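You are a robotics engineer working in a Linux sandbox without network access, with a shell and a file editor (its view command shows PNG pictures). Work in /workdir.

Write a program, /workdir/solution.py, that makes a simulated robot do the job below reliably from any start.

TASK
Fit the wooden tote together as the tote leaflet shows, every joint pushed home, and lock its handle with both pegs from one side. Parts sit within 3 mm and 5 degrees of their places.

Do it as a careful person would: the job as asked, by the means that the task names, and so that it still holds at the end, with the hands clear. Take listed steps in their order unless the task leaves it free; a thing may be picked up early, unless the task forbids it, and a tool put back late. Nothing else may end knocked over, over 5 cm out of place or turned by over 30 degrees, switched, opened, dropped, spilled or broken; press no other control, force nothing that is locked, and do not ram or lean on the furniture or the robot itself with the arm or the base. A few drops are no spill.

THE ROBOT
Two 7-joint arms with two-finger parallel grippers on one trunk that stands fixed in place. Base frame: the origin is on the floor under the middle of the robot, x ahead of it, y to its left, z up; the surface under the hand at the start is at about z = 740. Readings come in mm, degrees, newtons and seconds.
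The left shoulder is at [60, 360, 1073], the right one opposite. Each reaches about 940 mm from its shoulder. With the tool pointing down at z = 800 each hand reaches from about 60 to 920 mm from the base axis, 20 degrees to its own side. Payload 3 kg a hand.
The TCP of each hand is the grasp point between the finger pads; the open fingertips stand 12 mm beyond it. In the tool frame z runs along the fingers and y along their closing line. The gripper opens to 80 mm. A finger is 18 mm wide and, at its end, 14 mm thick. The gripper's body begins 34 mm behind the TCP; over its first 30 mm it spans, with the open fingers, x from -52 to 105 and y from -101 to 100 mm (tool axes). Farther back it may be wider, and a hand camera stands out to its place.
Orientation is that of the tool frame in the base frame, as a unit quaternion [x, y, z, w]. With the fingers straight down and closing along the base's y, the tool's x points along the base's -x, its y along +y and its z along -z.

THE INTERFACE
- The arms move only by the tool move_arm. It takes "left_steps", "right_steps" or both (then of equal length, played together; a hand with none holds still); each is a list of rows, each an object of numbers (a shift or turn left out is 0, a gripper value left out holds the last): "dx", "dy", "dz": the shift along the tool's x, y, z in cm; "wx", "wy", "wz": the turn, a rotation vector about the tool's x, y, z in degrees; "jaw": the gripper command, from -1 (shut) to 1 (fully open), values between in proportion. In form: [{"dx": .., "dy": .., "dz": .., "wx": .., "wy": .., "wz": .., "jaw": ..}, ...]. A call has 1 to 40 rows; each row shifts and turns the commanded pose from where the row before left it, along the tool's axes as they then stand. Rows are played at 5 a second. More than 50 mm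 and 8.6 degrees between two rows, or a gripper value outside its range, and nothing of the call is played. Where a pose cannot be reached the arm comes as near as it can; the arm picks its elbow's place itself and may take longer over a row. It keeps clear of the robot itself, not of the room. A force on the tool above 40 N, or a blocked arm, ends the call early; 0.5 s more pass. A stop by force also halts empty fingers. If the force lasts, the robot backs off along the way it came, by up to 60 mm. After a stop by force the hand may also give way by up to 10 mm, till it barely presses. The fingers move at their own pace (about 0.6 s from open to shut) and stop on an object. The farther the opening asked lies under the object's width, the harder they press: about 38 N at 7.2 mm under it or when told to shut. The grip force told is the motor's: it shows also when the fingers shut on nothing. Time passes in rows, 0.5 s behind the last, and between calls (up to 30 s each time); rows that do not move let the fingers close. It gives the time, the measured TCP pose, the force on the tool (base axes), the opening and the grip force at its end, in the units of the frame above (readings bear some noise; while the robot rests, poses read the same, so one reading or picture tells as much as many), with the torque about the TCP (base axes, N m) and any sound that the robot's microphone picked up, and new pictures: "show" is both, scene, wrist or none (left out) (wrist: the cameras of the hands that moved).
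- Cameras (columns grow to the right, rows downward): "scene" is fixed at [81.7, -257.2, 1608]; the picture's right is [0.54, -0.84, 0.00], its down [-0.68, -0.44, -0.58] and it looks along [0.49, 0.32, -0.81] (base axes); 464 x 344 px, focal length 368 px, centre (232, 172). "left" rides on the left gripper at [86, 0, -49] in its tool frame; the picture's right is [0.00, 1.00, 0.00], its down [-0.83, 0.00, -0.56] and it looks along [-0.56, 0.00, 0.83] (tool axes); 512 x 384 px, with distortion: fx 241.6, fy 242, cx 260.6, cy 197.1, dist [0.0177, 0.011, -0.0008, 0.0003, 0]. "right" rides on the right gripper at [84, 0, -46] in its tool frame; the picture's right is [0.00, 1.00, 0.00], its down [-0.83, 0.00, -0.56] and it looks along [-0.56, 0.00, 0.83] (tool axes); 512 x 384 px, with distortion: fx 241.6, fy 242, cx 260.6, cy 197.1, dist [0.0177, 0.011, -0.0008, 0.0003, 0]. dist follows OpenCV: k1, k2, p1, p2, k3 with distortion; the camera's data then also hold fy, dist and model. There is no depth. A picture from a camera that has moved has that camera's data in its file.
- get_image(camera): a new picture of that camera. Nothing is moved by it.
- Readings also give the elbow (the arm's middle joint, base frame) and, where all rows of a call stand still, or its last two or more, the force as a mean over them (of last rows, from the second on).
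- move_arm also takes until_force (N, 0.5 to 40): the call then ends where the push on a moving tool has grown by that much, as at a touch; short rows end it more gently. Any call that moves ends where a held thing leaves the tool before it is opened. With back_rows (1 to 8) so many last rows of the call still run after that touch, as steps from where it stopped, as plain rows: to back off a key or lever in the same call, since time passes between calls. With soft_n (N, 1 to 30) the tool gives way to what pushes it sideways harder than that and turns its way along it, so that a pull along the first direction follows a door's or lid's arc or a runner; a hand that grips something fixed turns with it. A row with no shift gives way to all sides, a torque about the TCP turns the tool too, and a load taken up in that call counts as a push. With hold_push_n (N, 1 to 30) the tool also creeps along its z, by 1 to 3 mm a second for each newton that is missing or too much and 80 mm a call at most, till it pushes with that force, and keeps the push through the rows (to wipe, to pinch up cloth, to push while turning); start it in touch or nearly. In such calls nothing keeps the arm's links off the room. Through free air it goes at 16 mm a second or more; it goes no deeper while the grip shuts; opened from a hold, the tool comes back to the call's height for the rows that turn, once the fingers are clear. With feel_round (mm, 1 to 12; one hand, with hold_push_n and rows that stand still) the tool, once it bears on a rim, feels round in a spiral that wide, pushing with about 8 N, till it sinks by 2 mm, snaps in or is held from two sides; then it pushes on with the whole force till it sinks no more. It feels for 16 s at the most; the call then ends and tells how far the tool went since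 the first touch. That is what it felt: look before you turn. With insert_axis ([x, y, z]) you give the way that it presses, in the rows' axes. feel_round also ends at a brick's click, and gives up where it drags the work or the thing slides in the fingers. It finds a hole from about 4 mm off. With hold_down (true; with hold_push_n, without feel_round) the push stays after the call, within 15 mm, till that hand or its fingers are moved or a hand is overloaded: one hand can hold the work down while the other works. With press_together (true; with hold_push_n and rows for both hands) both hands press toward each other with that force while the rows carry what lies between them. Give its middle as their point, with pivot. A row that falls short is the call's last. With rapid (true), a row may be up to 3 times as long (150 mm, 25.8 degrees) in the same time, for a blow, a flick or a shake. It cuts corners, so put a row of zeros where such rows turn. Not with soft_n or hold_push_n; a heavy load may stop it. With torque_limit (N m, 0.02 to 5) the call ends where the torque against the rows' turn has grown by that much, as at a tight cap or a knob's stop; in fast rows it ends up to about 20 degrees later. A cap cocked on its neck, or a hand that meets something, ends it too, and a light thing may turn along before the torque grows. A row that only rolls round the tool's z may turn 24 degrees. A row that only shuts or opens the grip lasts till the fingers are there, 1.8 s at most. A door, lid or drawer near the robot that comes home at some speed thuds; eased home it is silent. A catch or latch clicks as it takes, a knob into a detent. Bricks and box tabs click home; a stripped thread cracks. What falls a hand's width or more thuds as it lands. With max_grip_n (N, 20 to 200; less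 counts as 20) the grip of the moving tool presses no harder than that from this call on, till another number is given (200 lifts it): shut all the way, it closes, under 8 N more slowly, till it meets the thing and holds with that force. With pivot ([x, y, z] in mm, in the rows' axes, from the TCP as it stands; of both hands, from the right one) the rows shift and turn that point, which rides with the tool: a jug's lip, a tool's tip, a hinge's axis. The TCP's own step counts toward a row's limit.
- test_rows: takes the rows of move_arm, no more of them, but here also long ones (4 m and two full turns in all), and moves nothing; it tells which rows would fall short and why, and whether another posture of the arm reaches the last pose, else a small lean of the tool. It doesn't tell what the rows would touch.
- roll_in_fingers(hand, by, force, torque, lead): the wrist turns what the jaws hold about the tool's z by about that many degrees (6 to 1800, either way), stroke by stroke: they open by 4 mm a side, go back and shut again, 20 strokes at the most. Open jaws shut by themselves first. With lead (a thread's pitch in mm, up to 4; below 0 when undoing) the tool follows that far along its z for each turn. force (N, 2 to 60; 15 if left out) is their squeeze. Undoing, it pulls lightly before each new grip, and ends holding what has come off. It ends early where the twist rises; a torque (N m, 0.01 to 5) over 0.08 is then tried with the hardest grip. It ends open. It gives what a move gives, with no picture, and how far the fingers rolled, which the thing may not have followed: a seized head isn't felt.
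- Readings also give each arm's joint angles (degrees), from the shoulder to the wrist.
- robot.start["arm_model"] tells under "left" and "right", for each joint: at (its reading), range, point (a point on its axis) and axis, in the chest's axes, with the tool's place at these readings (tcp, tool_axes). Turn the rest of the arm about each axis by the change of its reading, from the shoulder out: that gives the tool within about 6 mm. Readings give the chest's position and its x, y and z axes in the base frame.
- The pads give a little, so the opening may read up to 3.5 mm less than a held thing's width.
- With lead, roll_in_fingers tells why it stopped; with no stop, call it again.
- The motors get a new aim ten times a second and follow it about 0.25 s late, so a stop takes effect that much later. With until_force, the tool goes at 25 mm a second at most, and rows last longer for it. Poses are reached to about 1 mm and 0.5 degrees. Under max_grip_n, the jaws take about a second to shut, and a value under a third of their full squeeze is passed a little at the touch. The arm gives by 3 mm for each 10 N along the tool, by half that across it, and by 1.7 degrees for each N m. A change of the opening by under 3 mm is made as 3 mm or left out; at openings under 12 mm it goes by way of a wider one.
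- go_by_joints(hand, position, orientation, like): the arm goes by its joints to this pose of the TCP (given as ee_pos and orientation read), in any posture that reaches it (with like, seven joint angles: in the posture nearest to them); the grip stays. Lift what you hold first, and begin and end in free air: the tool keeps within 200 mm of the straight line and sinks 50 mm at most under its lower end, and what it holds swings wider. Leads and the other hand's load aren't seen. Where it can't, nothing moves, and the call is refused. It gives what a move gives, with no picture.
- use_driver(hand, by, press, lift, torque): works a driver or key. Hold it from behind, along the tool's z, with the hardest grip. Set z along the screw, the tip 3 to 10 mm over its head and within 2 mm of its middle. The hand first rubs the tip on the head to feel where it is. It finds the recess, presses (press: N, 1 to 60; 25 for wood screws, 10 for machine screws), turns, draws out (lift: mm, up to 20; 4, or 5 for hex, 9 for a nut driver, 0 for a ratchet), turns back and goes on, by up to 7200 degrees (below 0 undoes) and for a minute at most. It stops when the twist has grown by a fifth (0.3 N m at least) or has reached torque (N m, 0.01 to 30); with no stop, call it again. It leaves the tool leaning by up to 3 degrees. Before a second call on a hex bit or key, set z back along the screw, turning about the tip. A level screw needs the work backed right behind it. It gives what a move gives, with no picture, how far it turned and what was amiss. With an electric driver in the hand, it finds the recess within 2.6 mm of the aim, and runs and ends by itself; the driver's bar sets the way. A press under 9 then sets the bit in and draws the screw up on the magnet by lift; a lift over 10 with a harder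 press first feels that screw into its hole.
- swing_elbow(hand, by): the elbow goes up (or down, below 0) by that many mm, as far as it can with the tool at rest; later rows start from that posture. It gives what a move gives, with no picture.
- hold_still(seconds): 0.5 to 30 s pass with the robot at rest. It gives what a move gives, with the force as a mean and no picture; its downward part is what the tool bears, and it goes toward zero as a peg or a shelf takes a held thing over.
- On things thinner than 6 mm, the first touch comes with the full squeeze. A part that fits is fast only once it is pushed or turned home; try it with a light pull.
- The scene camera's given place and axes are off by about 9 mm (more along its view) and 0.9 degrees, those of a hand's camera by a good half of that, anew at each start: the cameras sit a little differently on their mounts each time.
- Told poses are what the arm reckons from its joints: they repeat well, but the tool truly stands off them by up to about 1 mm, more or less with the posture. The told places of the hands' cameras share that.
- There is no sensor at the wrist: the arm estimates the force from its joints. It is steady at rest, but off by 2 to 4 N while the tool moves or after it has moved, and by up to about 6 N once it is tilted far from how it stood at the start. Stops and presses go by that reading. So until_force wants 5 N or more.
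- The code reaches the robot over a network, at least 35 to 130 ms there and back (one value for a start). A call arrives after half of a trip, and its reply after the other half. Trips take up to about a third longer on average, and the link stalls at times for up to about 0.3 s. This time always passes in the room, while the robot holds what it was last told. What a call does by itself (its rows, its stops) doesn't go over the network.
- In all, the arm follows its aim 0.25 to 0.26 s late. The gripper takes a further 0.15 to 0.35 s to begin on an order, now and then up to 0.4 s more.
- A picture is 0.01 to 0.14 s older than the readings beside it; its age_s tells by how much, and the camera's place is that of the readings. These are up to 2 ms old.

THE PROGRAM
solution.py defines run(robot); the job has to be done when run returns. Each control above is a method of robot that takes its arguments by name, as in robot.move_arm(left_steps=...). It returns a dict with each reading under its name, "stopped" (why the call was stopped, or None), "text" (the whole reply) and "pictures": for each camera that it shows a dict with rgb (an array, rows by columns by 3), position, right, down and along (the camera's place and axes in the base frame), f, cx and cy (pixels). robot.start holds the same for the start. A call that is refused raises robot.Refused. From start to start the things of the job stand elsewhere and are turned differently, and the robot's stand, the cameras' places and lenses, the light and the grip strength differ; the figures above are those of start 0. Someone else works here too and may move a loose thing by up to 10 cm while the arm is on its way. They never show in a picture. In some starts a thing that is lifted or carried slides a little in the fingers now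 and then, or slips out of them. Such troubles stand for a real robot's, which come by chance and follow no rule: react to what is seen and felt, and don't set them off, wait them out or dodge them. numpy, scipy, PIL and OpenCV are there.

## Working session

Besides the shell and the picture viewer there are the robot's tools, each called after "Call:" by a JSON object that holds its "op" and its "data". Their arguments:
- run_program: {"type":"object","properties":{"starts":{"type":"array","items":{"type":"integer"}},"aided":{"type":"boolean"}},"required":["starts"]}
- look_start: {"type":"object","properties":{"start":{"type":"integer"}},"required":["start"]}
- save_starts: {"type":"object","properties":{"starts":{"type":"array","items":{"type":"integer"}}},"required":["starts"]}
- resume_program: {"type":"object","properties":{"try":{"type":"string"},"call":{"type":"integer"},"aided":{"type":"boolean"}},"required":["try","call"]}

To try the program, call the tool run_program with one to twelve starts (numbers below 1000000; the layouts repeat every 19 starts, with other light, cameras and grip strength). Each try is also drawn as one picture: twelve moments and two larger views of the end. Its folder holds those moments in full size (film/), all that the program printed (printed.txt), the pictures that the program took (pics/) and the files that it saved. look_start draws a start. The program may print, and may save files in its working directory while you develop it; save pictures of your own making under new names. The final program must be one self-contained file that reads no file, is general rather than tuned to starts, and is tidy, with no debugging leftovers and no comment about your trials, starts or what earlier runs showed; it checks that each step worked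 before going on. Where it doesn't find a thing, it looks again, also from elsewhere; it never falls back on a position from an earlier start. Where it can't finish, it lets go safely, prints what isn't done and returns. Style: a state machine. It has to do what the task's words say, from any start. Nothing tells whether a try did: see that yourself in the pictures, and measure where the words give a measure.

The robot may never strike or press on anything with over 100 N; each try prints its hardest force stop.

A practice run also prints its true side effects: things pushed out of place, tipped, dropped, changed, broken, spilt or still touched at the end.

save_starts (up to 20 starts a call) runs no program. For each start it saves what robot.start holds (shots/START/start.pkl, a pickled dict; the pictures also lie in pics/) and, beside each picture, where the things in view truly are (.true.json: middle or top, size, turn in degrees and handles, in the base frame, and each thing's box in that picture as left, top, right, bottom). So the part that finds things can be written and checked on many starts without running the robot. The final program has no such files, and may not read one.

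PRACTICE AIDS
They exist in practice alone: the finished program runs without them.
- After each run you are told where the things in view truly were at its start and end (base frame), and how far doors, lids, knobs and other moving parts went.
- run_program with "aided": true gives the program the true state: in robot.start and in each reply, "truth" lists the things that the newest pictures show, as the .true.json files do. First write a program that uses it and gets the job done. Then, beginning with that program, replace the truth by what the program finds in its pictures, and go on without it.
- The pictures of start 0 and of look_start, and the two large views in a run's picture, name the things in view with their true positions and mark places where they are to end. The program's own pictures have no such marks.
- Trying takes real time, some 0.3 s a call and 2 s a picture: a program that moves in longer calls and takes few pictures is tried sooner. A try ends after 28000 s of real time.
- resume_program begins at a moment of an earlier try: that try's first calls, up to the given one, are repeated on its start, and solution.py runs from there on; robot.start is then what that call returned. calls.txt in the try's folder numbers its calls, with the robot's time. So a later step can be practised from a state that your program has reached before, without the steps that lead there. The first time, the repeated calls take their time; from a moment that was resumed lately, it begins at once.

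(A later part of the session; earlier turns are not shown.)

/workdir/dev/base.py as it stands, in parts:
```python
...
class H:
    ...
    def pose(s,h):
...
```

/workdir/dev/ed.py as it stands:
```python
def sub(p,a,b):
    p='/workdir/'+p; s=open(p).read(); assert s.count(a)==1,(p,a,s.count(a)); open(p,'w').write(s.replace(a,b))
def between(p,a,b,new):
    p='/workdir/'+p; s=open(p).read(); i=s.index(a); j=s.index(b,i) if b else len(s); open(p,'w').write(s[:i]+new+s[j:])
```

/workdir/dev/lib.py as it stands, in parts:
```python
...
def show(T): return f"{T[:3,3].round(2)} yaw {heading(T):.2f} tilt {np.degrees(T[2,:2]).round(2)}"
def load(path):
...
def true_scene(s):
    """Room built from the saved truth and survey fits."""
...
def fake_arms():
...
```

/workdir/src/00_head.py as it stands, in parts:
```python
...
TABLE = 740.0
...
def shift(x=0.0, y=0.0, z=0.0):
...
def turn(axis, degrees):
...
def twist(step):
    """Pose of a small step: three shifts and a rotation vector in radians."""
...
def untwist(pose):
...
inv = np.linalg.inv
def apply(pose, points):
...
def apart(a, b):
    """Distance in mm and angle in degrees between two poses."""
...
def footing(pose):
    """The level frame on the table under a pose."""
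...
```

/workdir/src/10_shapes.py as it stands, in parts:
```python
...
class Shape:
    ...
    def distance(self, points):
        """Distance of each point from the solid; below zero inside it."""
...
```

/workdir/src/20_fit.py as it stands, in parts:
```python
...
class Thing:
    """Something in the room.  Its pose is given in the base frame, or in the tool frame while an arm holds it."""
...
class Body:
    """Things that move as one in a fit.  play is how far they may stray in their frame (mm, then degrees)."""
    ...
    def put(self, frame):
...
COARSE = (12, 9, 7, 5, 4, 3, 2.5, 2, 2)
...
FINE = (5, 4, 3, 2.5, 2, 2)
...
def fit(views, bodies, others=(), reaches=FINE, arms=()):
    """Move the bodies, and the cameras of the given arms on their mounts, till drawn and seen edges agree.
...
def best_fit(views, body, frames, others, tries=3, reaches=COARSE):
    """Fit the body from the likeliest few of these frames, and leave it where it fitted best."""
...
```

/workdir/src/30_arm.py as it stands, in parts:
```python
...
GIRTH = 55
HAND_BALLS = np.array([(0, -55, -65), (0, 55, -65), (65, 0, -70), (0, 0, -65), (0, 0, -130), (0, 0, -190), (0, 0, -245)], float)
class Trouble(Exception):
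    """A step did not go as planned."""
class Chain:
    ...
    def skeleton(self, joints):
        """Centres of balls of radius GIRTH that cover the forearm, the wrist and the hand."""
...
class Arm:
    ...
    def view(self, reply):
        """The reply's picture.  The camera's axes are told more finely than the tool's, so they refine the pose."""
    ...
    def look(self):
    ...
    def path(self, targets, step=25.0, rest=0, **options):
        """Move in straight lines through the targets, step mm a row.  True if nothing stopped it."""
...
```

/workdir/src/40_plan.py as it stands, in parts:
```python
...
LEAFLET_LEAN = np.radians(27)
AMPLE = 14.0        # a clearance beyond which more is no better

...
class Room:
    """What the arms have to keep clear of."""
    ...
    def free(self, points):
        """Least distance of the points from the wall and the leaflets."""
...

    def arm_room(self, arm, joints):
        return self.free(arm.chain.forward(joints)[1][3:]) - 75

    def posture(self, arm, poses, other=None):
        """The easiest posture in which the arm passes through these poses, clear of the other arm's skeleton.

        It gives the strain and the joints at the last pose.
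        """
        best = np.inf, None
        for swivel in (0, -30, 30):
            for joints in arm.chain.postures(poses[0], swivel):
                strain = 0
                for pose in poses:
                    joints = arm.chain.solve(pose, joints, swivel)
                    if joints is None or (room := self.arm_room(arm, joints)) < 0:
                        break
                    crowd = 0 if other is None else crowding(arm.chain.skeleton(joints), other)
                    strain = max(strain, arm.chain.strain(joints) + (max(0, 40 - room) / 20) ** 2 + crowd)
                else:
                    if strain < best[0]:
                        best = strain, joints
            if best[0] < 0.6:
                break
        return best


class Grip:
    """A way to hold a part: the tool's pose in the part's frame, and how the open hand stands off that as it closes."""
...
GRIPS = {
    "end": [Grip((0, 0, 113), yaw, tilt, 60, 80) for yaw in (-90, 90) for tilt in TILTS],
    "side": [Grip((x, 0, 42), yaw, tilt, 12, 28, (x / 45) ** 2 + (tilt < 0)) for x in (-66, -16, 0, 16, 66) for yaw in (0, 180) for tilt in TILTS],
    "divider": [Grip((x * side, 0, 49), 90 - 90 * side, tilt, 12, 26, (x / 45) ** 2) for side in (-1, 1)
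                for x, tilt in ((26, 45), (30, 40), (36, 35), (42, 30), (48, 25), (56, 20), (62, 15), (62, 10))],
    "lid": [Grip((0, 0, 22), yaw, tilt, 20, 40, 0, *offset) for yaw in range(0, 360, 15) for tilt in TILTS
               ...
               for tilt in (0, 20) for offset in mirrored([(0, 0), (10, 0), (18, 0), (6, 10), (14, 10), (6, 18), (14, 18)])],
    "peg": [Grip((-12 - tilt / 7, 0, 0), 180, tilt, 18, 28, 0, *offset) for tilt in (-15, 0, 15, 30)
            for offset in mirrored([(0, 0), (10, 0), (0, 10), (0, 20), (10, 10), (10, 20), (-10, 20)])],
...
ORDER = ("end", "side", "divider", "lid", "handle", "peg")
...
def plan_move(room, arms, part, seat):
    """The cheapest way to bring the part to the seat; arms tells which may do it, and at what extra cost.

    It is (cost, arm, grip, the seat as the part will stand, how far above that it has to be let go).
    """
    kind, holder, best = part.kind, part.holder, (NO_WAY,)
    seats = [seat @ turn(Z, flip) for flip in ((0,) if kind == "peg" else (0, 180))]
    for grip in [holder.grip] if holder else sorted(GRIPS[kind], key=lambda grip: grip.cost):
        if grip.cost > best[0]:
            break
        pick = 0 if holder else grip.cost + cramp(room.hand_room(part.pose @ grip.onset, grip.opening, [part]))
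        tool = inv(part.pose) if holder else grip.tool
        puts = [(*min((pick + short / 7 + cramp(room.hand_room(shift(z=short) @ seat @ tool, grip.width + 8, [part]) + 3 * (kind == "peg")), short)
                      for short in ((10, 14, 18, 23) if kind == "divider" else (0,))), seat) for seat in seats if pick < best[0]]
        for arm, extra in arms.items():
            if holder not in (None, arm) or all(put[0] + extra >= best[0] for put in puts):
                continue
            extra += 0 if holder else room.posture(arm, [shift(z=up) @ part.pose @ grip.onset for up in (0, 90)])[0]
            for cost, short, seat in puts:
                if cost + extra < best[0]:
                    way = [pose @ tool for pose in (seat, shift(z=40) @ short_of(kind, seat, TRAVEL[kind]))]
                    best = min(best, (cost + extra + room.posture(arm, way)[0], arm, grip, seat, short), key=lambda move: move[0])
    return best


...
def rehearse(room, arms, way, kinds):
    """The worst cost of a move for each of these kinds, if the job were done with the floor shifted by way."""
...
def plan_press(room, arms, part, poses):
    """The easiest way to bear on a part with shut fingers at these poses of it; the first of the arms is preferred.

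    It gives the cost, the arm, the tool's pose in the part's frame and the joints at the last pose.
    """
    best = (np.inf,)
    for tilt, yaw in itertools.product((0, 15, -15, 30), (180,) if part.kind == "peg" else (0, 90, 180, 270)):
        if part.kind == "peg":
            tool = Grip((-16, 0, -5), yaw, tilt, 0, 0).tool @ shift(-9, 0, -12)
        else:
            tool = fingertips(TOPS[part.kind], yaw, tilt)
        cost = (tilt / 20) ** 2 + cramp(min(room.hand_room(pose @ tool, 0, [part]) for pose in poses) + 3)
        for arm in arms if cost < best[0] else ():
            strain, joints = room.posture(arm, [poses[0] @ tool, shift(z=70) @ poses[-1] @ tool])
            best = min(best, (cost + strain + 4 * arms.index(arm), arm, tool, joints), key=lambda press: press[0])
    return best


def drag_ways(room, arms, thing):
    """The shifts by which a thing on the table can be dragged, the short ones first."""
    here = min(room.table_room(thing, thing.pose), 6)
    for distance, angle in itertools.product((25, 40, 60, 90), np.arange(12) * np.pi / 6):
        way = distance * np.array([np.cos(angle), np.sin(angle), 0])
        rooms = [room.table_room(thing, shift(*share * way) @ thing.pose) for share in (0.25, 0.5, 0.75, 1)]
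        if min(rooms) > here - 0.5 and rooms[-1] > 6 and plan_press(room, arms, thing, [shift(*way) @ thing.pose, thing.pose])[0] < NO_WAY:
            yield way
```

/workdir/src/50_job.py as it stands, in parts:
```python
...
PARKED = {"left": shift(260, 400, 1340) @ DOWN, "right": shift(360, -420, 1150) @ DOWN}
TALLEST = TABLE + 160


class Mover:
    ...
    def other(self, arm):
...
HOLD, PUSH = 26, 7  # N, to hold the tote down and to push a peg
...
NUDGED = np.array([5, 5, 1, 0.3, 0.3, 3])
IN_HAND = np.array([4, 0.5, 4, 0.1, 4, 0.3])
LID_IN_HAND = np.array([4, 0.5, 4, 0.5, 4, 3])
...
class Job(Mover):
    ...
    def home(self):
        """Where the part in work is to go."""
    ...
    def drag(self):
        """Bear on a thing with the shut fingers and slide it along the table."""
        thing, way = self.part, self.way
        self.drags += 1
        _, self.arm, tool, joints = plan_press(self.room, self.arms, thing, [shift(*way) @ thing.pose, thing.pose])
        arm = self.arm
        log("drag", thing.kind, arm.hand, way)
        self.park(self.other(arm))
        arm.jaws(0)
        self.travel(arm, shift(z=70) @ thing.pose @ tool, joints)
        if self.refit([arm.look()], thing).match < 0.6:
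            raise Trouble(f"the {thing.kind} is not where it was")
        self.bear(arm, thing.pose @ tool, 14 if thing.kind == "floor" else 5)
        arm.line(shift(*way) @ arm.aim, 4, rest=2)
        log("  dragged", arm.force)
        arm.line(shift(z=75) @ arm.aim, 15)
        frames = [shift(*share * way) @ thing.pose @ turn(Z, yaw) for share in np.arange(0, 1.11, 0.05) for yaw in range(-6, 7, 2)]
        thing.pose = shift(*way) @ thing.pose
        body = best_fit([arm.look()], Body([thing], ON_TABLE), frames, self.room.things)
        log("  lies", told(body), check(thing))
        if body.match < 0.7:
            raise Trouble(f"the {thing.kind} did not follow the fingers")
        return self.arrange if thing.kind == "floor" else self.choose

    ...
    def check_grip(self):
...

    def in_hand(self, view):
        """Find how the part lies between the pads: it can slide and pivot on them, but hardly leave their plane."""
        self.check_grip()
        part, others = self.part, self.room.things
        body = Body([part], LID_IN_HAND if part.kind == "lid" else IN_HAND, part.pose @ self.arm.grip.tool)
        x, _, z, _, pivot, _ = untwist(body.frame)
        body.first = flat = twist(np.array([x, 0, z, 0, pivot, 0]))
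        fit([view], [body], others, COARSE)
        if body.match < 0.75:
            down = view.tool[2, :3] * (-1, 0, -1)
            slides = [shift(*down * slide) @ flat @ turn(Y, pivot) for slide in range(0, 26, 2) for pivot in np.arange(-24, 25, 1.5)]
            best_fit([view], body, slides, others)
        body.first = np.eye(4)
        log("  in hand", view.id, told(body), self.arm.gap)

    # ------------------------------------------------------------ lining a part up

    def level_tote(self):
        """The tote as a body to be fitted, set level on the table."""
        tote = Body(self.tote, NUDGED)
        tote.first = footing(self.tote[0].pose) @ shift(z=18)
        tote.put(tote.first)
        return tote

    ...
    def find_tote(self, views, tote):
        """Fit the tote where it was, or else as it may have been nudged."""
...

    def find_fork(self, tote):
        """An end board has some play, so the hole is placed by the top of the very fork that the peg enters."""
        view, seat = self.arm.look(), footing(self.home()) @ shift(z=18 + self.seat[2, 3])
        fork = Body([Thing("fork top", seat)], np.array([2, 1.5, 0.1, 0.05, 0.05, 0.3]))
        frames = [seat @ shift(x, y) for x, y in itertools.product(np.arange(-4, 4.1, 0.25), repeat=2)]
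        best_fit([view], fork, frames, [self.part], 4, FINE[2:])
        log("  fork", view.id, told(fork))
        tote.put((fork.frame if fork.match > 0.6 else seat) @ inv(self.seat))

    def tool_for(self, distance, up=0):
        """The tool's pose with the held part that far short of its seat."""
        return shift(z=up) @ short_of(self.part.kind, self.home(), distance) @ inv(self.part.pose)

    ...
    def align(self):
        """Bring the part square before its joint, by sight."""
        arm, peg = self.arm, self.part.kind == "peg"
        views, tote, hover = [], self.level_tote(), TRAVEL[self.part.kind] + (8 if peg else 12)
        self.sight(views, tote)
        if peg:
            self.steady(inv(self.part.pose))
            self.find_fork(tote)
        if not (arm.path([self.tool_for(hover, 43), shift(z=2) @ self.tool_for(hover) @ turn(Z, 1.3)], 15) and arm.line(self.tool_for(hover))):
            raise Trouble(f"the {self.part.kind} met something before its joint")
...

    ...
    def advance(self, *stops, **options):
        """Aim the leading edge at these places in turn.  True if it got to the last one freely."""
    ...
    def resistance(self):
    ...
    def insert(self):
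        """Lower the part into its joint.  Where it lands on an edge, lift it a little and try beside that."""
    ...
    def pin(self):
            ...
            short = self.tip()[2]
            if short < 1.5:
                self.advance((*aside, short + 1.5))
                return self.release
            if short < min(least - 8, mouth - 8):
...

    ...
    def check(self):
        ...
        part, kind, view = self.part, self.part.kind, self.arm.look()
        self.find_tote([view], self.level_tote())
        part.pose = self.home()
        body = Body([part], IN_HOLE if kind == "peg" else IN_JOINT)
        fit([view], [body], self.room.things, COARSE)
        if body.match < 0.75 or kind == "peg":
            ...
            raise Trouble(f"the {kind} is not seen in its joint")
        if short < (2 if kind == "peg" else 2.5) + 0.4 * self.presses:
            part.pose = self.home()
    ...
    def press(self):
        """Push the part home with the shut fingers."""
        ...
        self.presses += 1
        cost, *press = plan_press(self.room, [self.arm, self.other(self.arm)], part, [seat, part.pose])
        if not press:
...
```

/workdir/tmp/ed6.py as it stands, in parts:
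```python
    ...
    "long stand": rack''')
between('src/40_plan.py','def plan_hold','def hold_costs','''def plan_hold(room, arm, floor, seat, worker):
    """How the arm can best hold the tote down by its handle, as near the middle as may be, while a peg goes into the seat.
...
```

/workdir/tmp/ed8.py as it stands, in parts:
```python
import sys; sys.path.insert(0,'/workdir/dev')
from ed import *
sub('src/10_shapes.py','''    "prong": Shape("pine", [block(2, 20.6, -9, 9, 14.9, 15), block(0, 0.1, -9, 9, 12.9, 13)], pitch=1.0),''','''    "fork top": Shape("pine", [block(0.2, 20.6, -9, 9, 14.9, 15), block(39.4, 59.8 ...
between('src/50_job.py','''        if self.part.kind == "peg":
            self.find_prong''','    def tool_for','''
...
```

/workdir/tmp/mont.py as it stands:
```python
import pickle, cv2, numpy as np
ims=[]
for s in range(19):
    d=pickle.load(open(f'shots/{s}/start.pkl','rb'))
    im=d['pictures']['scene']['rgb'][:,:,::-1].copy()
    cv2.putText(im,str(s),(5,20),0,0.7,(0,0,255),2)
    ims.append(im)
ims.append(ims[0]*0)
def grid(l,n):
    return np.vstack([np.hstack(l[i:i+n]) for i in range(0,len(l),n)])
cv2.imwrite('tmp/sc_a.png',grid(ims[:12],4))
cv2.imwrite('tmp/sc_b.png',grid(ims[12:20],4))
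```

View /workdir/tmp/m.png

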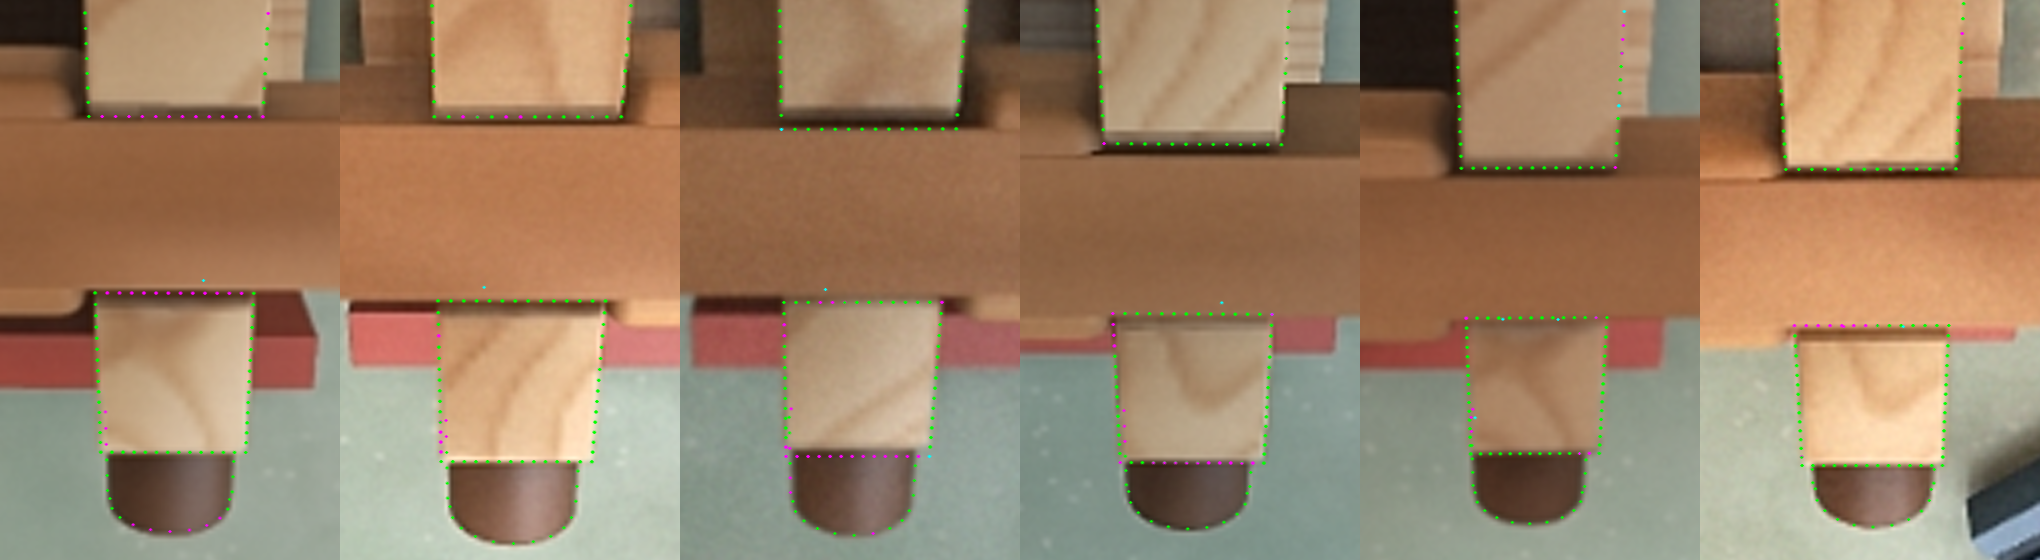

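```bash
cd /workdir; for s in 53 55 58; do echo $s; sed -n '/choose peg/,$p' runs/042_start$s/log.txt | grep -B6 -E '== release' | cut -c1-100; sed -n '/choose peg/,$p' runs/042_start$s/log.txt | grep -E 'in hand|^     \[.*\] -?[2-9]\.[0-9]$' | cut -c1-100 | head -24; done 2>&1 | head -110
```

```text
53
     [0.  0.  2.5] [0.06 0.18 4.16] [ 2.3 -0.5  4.8] 3.9
     [0.  0.  0.5] [0.53 0.09 0.84] [ 2.4 -0.4  3.4] 1.9
     [ 0.   0.  -1.5] [ 0.53  0.3  -0.79] [ 2.5 -1.5  3.3] 2.3
     [ 0.   0.  -3.5] [ 0.41  0.37 -1.91] [ 2.9 -1.7  5.9] 4.4
     [ 0.   0.  -5.5] [ 0.41  0.15 -2.89] [ 4.1 -2.6  8.3] 6.5
     [ 0.    0.   -1.39] [ 0.58  0.09 -2.58] [ 1.9 -0.7 -2. ] -2.2
== release t=650.6 real=1022
--
     [0.  0.  4.5] [0.22 0.38 4.86] [ 1.6 -0.2  0.5] 0.6
     [0. 0. 1.] [0.17 0.24 1.25] [ 3.2 -1.   2. ] 1.2
     [ 0.  0. -1.] [ 0.26 -0.16 -0.32] [ 2.7 -1.7  1.1] 1.2
     [ 0.  0. -3.] [ 0.27  0.12 -2.16] [ 3.2 -2.5  4.7] 3.1
     [ 0.  0. -5.] [ 0.12  0.17 -2.57] [ 4.4 -2.2  8.5] 6.5
     [ 0.    0.   -1.07] [ 0.16  0.23 -1.66] [ 2.  -1.4 -0.9] -1.0
== release t=749.4 real=1149
  in hand 73 m 0.82/104 [ 0.5 -0.5 -0.3  0.  -0.9 -0.2] 16.6
  in hand 74 m 0.81/104 [ 0.7 -0.5  0.3  0.  -4.5 -0.1] 16.6
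  in hand 76 m 0.79/104 [ 0.6 -0.5  0.8  0.  -4.1 -0.1] 16.6
  in hand 77 m 0.80/104 [ 0.6 -0.5  1.1  0.  -3.9 -0.1] 16.6
     [ 0.   0.  18.5] [ 0.08 -0.14 19.78] [ 2.9 -1.5  4.3] 3.3
     [ 0.   0.  16.5] [ 0.08  0.01 17.26] [ 3.5 -0.2  3.1] 2.3
     [ 0.   0.  14.5] [-0.02  0.17 15.62] [ 3.5 -0.3  4.3] 3.1
     [ 0.   0.  12.5] [ 0.02  0.19 14.1 ] [ 3.  -1.   4.5] 3.8
     [ 0.   0.  10.5] [ 0.01  0.02 11.42] [ 1.9 -0.4  4.7] 3.1
     [0.  0.  8.5] [0.12 0.07 9.69] [ 1.4 -0.8  4.8] 3.5
     [0.  0.  6.5] [0.16 0.22 7.56] [ 0.8 -0.4  5.2] 3.5
     [0.  0.  4.5] [0.12 0.21 5.74] [1.6 0.1 4.4] 3.3
     [0.  0.  2.5] [0.06 0.18 4.16] [ 2.3 -0.5  4.8] 3.9
     [ 0.   0.  -1.5] [ 0.53  0.3  -0.79] [ 2.5 -1.5  3.3] 2.3
     [ 0.   0.  -3.5] [ 0.41  0.37 -1.91] [ 2.9 -1.7  5.9] 4.4
     [ 0.   0.  -5.5] [ 0.41  0.15 -2.89] [ 4.1 -2.6  8.3] 6.5
     [ 0.    0.   -1.39] [ 0.58  0.09 -2.58] [ 1.9 -0.7 -2. ] -2.2
  in hand 81 m 0.89/100 [-0.  -0.1 -0.1  0.  -0.7 -0.1] 16.6
  in hand 82 m 0.91/100 [ 0.  -0.1 -0.2  0.  -0.6 -0.2] 16.6
  in hand 84 m 0.85/101 [ 0.  -0.1 -0.2  0.  -0.6 -0.1] 16.6
     [ 0.  0. -3.] [ 0.27  0.12 -2.16] [ 3.2 -2.5  4.7] 3.1
     [ 0.  0. -5.] [ 0.12  0.17 -2.57] [ 4.4 -2.2  8.5] 6.5
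55
     [0.  0.  0.5] [ 1.88 -0.06  0.98] [-0.5 -0.9  0.6] 0.7
     [ 0.   0.  -1.5] [ 1.78 -0.08 -0.63] [-0.5  0.1  0.7] 1.2
     [ 0.   0.  -3.5] [ 1.48 -0.19 -3.43] [-0.8  0.2  0.3] 0.2
     [ 0.   0.  -5.5] [ 1.38 -0.13 -3.93] [0.  0.4 3.6] 3.3
     [ 0.   0.  -7.5] [ 1.88 -0.07 -4.54] [1.1 0.5 8.1] 6.8
     [ 0.    0.   -3.04] [ 1.63 -0.12 -2.43] [-0.9  0.6 -2.4] -0.5
== release t=583.8 real=855
--
     [0.  0.  4.5] [0.54 0.3  4.71] [1.8 0.  0.2] 0.3
     [0. 0. 1.] [0.49 0.31 1.1 ] [ 2.2 -3.2  1.7] 0.9
     [ 0.  0. -1.] [ 0.49  0.54 -1.62] [ 2.8 -4.   2.2] 0.4
     [ 0.  0. -3.] [ 0.53  0.29 -2.31] [ 3.4 -4.6  5.2] 3.2
     [ 0.  0. -5.] [ 0.48  0.71 -3.54] [ 4.5 -6.4  8.4] 5.5
     [ 0.    0.   -2.04] [ 0.53  0.58 -3.24] [ 2.1 -4.1  1.1] -0.7
== release t=683.0 real=1048
  in hand 70 m 0.89/102 [ 0.1  0.5 -1.1 -0.  -0.8 -0. ] 16.8
  in hand 71 m 0.84/102 [ 0.1  0.5 -1.2 -0.  -0.9  0. ] 16.8
  in hand 73 m 0.80/102 [ 0.1  0.5 -1.1 -0.  -0.9  0. ] 16.8
  in hand 74 m 0.78/102 [ 0.1  0.5 -1.1 -0.  -0.9  0. ] 16.8
     [ 0.  0. 59.] [ 0.98  0.38 61.43] [-0.6  1.   4.3] 4.5
     [ 0.  0. 57.] [ 0.78  0.76 59.89] [-0.5  1.1  6.1] 5.8
     [ 0.   0.  -5.5] [ 1.38 -0.13 -3.93] [0.  0.4 3.6] 3.3
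     [ 0.   0.  -7.5] [ 1.88 -0.07 -4.54] [1.1 0.5 8.1] 6.8
  in hand 78 m 0.90/106 [ 0.7  0.7  0.8 -0.   1.3  0.7] 16.8
  in hand 79 m 0.86/106 [0.7 0.7 0.8 0.  1.4 0.6] 16.8
  in hand 81 m 0.84/106 [0.7 0.7 1.  0.  1.4 0.4] 16.8
  in hand 82 m 0.82/106 [0.6 0.7 1.  0.  1.3 0.4] 16.8
     [ 0.  0. -3.] [ 0.53  0.29 -2.31] [ 3.4 -4.6  5.2] 3.2
     [ 0.  0. -5.] [ 0.48  0.71 -3.54] [ 4.5 -6.4  8.4] 5.5
58
     [0. 0. 1.] [-0.25  0.34  1.04] [ 0.9 -0.8  1. ] 0.5
     [ 0.  0. -1.] [-0.1   0.12 -1.37] [ 1.9  0.6 -0.3] -0.5
     [ 0.  0. -3.] [-0.31  0.47 -1.87] [ 1.6 -0.6  2.2] 2.2
     [ 0.  0. -5.] [-0.21  0.38 -2.14] [ 1.1 -0.2  4.3] 4.9
     [ 0.  0. -7.] [-0.11  0.64 -2.85] [ 3.5 -1.9  7.4] 7.7
     [ 0.    0.   -1.35] [-0.26  0.62 -1.25] [ 1.6  0.1 -1.1] -0.4
== release t=630.2 real=1012
--
     [ 0.  0. -5.] [ 0.83  0.78 -4.89] [-0.3 -2.  -0.9] -0.3
     [ 0.  0. -7.] [ 0.6   0.14 -6.92] [-0.7 -1.6 -0.4] -0.1
     [ 0.  0. -9.] [ 1.    0.86 -8.68] [ 0.3 -1.7 -2. ] -0.6
     [  0.   0. -11.] [  1.     0.37 -11.13] [ 0.1 -1.3 -2.4] -1.3
     [  0.   0. -13.] [  1.4    0.91 -12.75] [-0.5 -1.5 -1.9] -0.7
     [  0.     0.   -11.25] [  0.83   0.48 -11.01] [ 1.2 -1.9 -0.7] -0.1
== release t=740.1 real=1166
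  in hand 87 m 0.87/103 [-0.8 -0.1 -0.4 -0.  -0.4  0.3] 16.7
  in hand 88 m 0.83/103 [-0.8 -0.   0.  -0.  -0.1  0.2] 16.7
  in hand 90 m 0.82/103 [-0.9 -0.1  0.3 -0.  -0.   0.1] 16.7
     [ 0.  0. -3.] [-0.31  0.47 -1.87] [ 1.6 -0.6  2.2] 2.2
     [ 0.  0. -5.] [-0.21  0.38 -2.14] [ 1.1 -0.2  4.3] 4.9
     [ 0.  0. -7.] [-0.11  0.64 -2.85] [ 3.5 -1.9  7.4] 7.7
  in hand 94 m 0.58/103 [  5.7  -0.9  -4.2   0.1 -19.6  -0.5] 16.7
  in hand 95 m 0.30/67 [-11.1  -0.   10.3  -0.  -35.    0. ] 16.7
  in hand 97 m 0.49/79 [-31.2  -0.   15.9  -0.  -57.7   0.1] 16.7
  in hand 98 m 0.47/83 [-29.2   1.   14.   -0.2 -49.9   0.3] 16.7
```

```bash
cd /workdir; grep -h 'in hand' runs/039*/log.txt runs/042*/log.txt | awk '{split($5,a,"/"); if (a[1]<0.72) print}' | cut -c1-90 | wc -l; grep -H 'in hand' runs/039*/log.txt runs/042*/log.txt | awk '{split($6,a,"/"); if (a[1]<0.7) print}' | cut -c6-120 | sed 's/log.txt: *in hand//' | awk '{c[$1]++; if (c[$1]<=5) print}'; grep -h 'in hand' runs/039*/log.txt runs/042*/log.txt | wc -l
```

```text
20
039_start43/ 51 m 0.58/170 [ 1.   0.   0.3 -0.1 -0.4 -0. ] 21.1
039_start47/ 91 m 0.28/68 [ 0.6  0.3 -0.7  0.  22.6  0. ] 16.8
039_start47/ 92 m 0.36/89 [ 8.5 -0.1 23.4  0.   0.2 -0. ] 16.8
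039_start47/ 93 m 0.36/90 [ 8.1  0.6 54.7 -0.  -5.   0.2] 16.5
039_start47/ 94 m 0.29/92 [  5.1  -0.1  67.5   0.  -28.7  -0. ] 16.5
042_start52/ 54 m 0.61/163 [-0.3 -0.1  0.3  0.1 -0.5 -0.1] 20.7
042_start55/ 56 m 0.69/160 [-0.4  0.1 -0.1 -0.3 -1.8 -0.3] 20.6
042_start58/ 66 m 0.65/162 [ 0.8  0.   0.4  0.5 -0.1 -0. ] 20.5
042_start58/ 67 m 0.66/163 [ 1.2  0.   0.2  0.3 -0.4  0.2] 20.5
042_start58/ 68 m 0.65/165 [ 1.6  0.2 -0.1  0.2 -0.1 -0.2] 20.5
042_start58/ 70 m 0.67/162 [ 2.  -0.1  0.5  0.8 -5.8  0.2] 20.5
042_start58/ 75 m 0.68/164 [ 1.9 -0.2 -0.   0.1 -5.7  0.2] 20.5
588
```

```bash
cd /workdir; cat > tmp/ed9.py <<'E'
import sys; sys.path.insert(0,'/workdir/dev')
from ed import *
between('src/40_plan.py','    def arm_room','    def posture','''    def arm_room(self, arm, joints):
        """Clearance of the forearm and the wrist."""
        balls = arm.chain.skeleton(joints)[:-len(HAND_BALLS)]
        low = balls[balls[:, 2] < TALLEST + GIRTH + 40]
        gaps = [thing.shape.distance(apply(inv(thing.pose), low)).min() for thing in self.things if len(low) and thing.holder is None]
        return min(self.free(balls[:9]) - 75, min(gaps, default=np.inf) - GIRTH)

''')
sub('src/40_plan.py','''AMPLE = 14.0 ''','''TALLEST = TABLE + 160
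AMPLE = 14.0 ''')
sub('src/50_job.py','TALLEST = TABLE + 160\n','')
sub('src/40_plan.py','at these poses of it; the first of the arms is preferred.','at these poses of it; arms tells the extra cost of each.')
sub('src/40_plan.py','''        for arm in arms if cost < best[0] else ():
            strain, joints = room.posture(arm, [poses[0] @ tool, shift(z=70) @ poses[-1] @ tool])
            best = min(best, (cost + strain + 4 * arms.index(arm), arm, tool, joints), key=lambda press: press[0])''','''        for arm, extra in arms.items():
            if cost + extra < best[0]:
                strain, joints = room.posture(arm, [poses[0] @ tool, shift(z=70) @ poses[-1] @ tool])
                best = min(best, (cost + extra + strain, arm, tool, joints), key=lambda press: press[0])''')
sub('src/40_plan.py','plan_press(room, arms, thing, [shift(*way)','plan_press(room, dict.fromkeys(arms, 0), thing, [shift(*way)')
sub('src/50_job.py','plan_press(self.room, self.arms, thing,','plan_press(self.room, dict.fromkeys(self.arms, 0), thing,')
sub('src/50_job.py','plan_press(self.room, [self.arm, self.other(self.arm)], part','plan_press(self.room, {self.arm: 0, self.other(self.arm): 4}, part')
sub('src/40_plan.py','Grip((-12 - tilt / 7, 0, 0)','Grip((-13.5 - tilt / 9, 0, 0)')
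between('src/50_job.py','    def in_hand','    # ------------------------------------------------------------ lining','''    def in_hand(self, view):
        """Find how the part lies between the pads: it can slide and pivot on them, but hardly leave their plane.

        True if it is seen well; if not, it is taken to lie as before.
        """
        self.check_grip()
        part, others, lid = self.part, self.room.things, self.part.kind == "lid"
        body, before = Body([part], LID_IN_HAND if lid else IN_HAND, part.pose @ self.arm.grip.tool), part.pose
        x, _, z, _, pivot, _ = untwist(body.frame)
        body.first = flat = twist(np.array([x, 0, z, 0, pivot, 0]))
        fit([view], [body], others, COARSE)
        if body.match < 0.75:
            down = view.tool[2, :3] * (-1, 0, -1)
            slides = [shift(*down * slide + y * Y) @ flat @ turn(Y, pivot) for slide in range(0, 26, 2) for y in (-1, 0, 1) for pivot in np.arange(-30, 31, 1.5)]
            best_fit([view], body, [body.frame, *slides], others, 4, FINE)
        body.first = np.eye(4)
        log("  in hand", view.id, told(body), self.arm.gap)
        if body.match < (0.42 if lid else 0.62):
            part.pose = before
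        return part.pose is not before

''')
between('src/50_job.py','    def find_fork','    def tool_for','''    def find_fork(self, view):
        """An end board has some play, so a peg's hole is placed by the top of its own fork."""
        seat = footing(self.home()) @ shift(z=18 + self.seat[2, 3])
        fork = Body([Thing("fork top", seat)], np.array([2, 1.5, 0.1, 0.05, 0.05, 0.3]))
        frames = [seat @ shift(x, y) for x, y in itertools.product(np.arange(-4, 4.1, 0.25), repeat=2)]
        best_fit([view], fork, frames, [self.part], 4, FINE[2:])
        log("  fork", view.id, told(fork))
        Body(self.tote, NUDGED).put((fork.frame if fork.match > 0.6 else seat) @ inv(self.seat))

''')
sub('src/50_job.py','self.find_fork(tote)','self.find_fork(arm.look())')
sub('src/50_job.py','''        self.find_tote([view], self.level_tote())
''','''        self.find_tote([view], self.level_tote())
        if kind == "peg":
            self.find_fork(view)
''')
sub('src/50_job.py','if short < (2 if kind == "peg" else 2.5) + 0.4','if short < (0.7 if kind == "peg" else 2.5) + 0.4')
sub('src/50_job.py','''            if short < 1.5:
                self.advance((*aside, short + 1.5))
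''','''            if self.resistance() < PUSH / 2:
                raise Trouble("the peg missed the fork")
            if short < 1.5:
                self.advance((*aside, short - 1))
''')
E
python tmp/ed9.py; cd dev; cat > t22.py <<'E'
from lib import *
V,A=load('/workdir/runs/042_start58'); 
def log(*a): print(*a)
def told(b): return f"m {b.match:.2f}/{b.count} {(untwist(inv(b.first)@b.frame)*[1,1,1,57,57,57]).round(1)}"
J=object.__new__(Job); g=[g for g in GRIPS['peg'] if g.name[2:]==(30,10,0)][0]
for i in (94,95,97):
    v=V[i]; v.id=i; v.arm.mount=v.d['mount']; T=[Thing(k_,p) for k_,p in v.d['things']]
    peg=min((t for t in T if t.kind=='peg'),key=lambda t:apart(t.pose,v.tool)[0]); peg.holder=v.arm; peg.pose=inv(g.tool)
    J.room=Room(T); J.part=peg; J.arm=v.arm; v.arm.grip=g; v.arm.gap=17; t=time.time(); print(J.in_hand(v),time.time()-t)
E
python t22.py; cat t5.py
```

```text
from lib import *
A=fake_arms()
for s in map(int,sys.argv[1:]):
    r=true_scene(s); t0=time.time()
    c=rehearse(r,A,np.zeros(3),ORDER); print(s,np.round(list(c.values()),1),f'{time.time()-t0:.0f}s',flush=True)
    hard=[k for k in c if c[k]>11]
    if hard:
        for w in drag_ways(r,A,r.things[0]):
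            if np.linalg.norm(w)>65: break
            print('    ',w.round(),{k:round(float(x),1) for k,x in rehearse(r,A,w,hard).items()},f'{time.time()-t0:.0f}s')Traceback (most recent call last):
  File "/workdir/dev/t22.py", line 9, in <module>
    J.room=Room(T); J.part=peg; J.arm=v.arm; v.arm.grip=g; v.arm.gap=17; t=time.time(); print(J.in_hand(v),time.time()-t)
                                                                                              ~~~~~~~~~^^^
  File "<string>", line 1409, in in_hand
NameError: name 'log' is not defined
```

```bash
cd /workdir/dev; cat >> lib.py <<'E'
def log(*a): print(*a)
def told(b): return f"m {b.match:.2f}/{b.count} {(untwist(inv(b.first)@b.frame)*[1,1,1,57,57,57]).round(1)}"
def check(t): return ''
E
python t22.py; cat > t23.py <<'E'
from lib import *
A=fake_arms()
for s in map(int,sys.argv[1:]):
    r=true_scene(s); t0=time.time()
    c=rehearse(r,A,np.zeros(3),ORDER); print(s,np.round(list(c.values()),1),f'{time.time()-t0:.0f}s',flush=True)
    if s==14:
        h=[t for t in r.things if t.kind=='handle'][0]
        for w in drag_ways(r,A,h):
            p=plan_press(r,dict.fromkeys(A,0),h,[shift(*w)@h.pose,h.pose]); print(w,p[0],p[1].hand,show(h.pose@p[2]))
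E
(python t23.py 0 1 2 3 4 5 6 7 8 9 > ../tmp/a.txt &  python t23.py 10 11 12 13 14 15 16 17 18 > ../tmp/b.txt; wait); cat ../tmp/a.txt ../tmp/b.txt
```

```text
  in hand 94 m 0.67/108 [ 0.3 -0.7  0.3  0.1  0.4 -1.3] 17
True 0.12694644927978516
  in hand 95 m 0.56/84 [-12.2  -0.3  11.5   0.  -20.9  -0.1] 17
False 0.12344241142272949
  in hand 97 m 0.52/96 [-11.2   0.9   4.3  -0.   -6.    0. ] 17
False 0.11283349990844727
0 [0.3 1.5 6.8 0.2 1.9 8.1] 6s
1 [  0.3   1.5   7.2   0.    7.2 100. ] 6s
2 [  0.8   1.5   7.2   0.    1.5 100. ] 5s
3 [0.6 1.8 7.  0.  3.7 5.1] 6s
4 [0.1 1.5 7.1 0.  8.1 6.1] 6s
5 [1.9 1.5 6.8 0.  6.  8.7] 6s
6 [0.  1.5 7.1 0.  5.2 4.9] 6s
7 [0.3 1.4 7.1 0.  3.3 5.7] 6s
8 [0.5 1.5 9.2 0.  3.5 8.6] 7s
9 [  0.2   1.5   7.    0.    2.6 100. ] 5s
10 [ 0.2  1.5  9.4  0.   0.  10.6] 5s
11 [2.1 1.5 7.  0.5 0.  4.6] 5s
12 [0.3 1.6 7.  0.  4.9 6.5] 5s
13 [  0.7   1.4   7.    0.    3.7 100. ] 6s
14 [  0.    1.5   7.2   0.  100.    8.1] 5s
[ 0. 25.  0.] 2.351587639771738 left [816.79 -31.06 784.89] yaw -2.00 tilt [28.65  0.  ]
[-12.5   21.65   0.  ] 2.3672961182525727 left [816.79 -31.06 784.89] yaw -2.00 tilt [28.65  0.  ]
[-21.65  12.5    0.  ] 2.377816009157706 left [816.79 -31.06 784.89] yaw -2.00 tilt [28.65  0.  ]
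[-25.   0.   0.] 2.3946803886543226 left [816.79 -31.06 784.89] yaw -2.00 tilt [28.65  0.  ]
[-21.65 -12.5    0.  ] 2.3666818335603423 left [816.79 -31.06 784.89] yaw -2.00 tilt [28.65  0.  ]
[-12.5  -21.65   0.  ] 2.414203650627232 right [816.79 -31.06 784.89] yaw -2.00 tilt [28.65  0.  ]
[ -0. -25.   0.] 2.391068430279819 right [816.79 -31.06 784.89] yaw -2.00 tilt [28.65  0.  ]
[ 0. 40.  0.] 2.35494918594942 left [816.79 -31.06 784.89] yaw -2.00 tilt [28.65  0.  ]
[-20.    34.64   0.  ] 2.385587498149099 left [816.79 -31.06 784.89] yaw -2.00 tilt [28.65  0.  ]
[-34.64  20.     0.  ] 2.6580973215968338 left [816.79 -31.06 784.89] yaw -2.00 tilt [28.65  0.  ]
[-34.64 -20.     0.  ] 4.921725039306522 left [816.79 -31.06 784.89] yaw -2.00 tilt [28.65  0.  ]
[-20.   -34.64   0.  ] 2.436982902989215 right [816.79 -31.06 784.89] yaw -2.00 tilt [28.65  0.  ]
[ -0. -40.   0.] 2.3962158343226676 right [816.79 -31.06 784.89] yaw -2.00 tilt [28.65  0.  ]
[ 0. 60.  0.] 2.361137631189312 left [816.79 -31.06 784.89] yaw -2.00 tilt [28.65  0.  ]
[-30.    51.96   0.  ] 2.4062660690947633 right [816.79 -31.06 784.89] yaw -2.00 tilt [28.65  0.  ]
[-51.96  30.     0.  ] 2.5041840366786383 left [816.79 -31.06 784.89] yaw -2.00 tilt [28.65  0.  ]
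[-30.   -51.96   0.  ] 3.487043473863814 right [816.79 -31.06 784.89] yaw -2.00 tilt [28.65  0.  ]
[ -0. -60.   0.] 2.402336600687368 right [816.79 -31.06 784.89] yaw -2.00 tilt [28.65  0.  ]
[ 0. 90.  0.] 2.3689078851504424 left [816.79 -31.06 784.89] yaw -2.00 tilt [28.65  0.  ]
[-45.    77.94   0.  ] 2.413977867671359 right [816.79 -31.06 784.89] yaw -2.00 tilt [28.65  0.  ]
[ -0. -90.   0.] 2.409476637243917 right [816.79 -31.06 784.89] yaw -2.00 tilt [28.65  0.  ]
15 [  0.  100.    7.1 100.    0.    5.6] 8s
16 [ 0.2  2.3  7.1  0.1  3.  13.4] 7s
17 [  0.    1.5   7.    0.    4.4 100. ] 5s
18 [0.  1.5 7.  0.1 3.3 9.9] 5s
```

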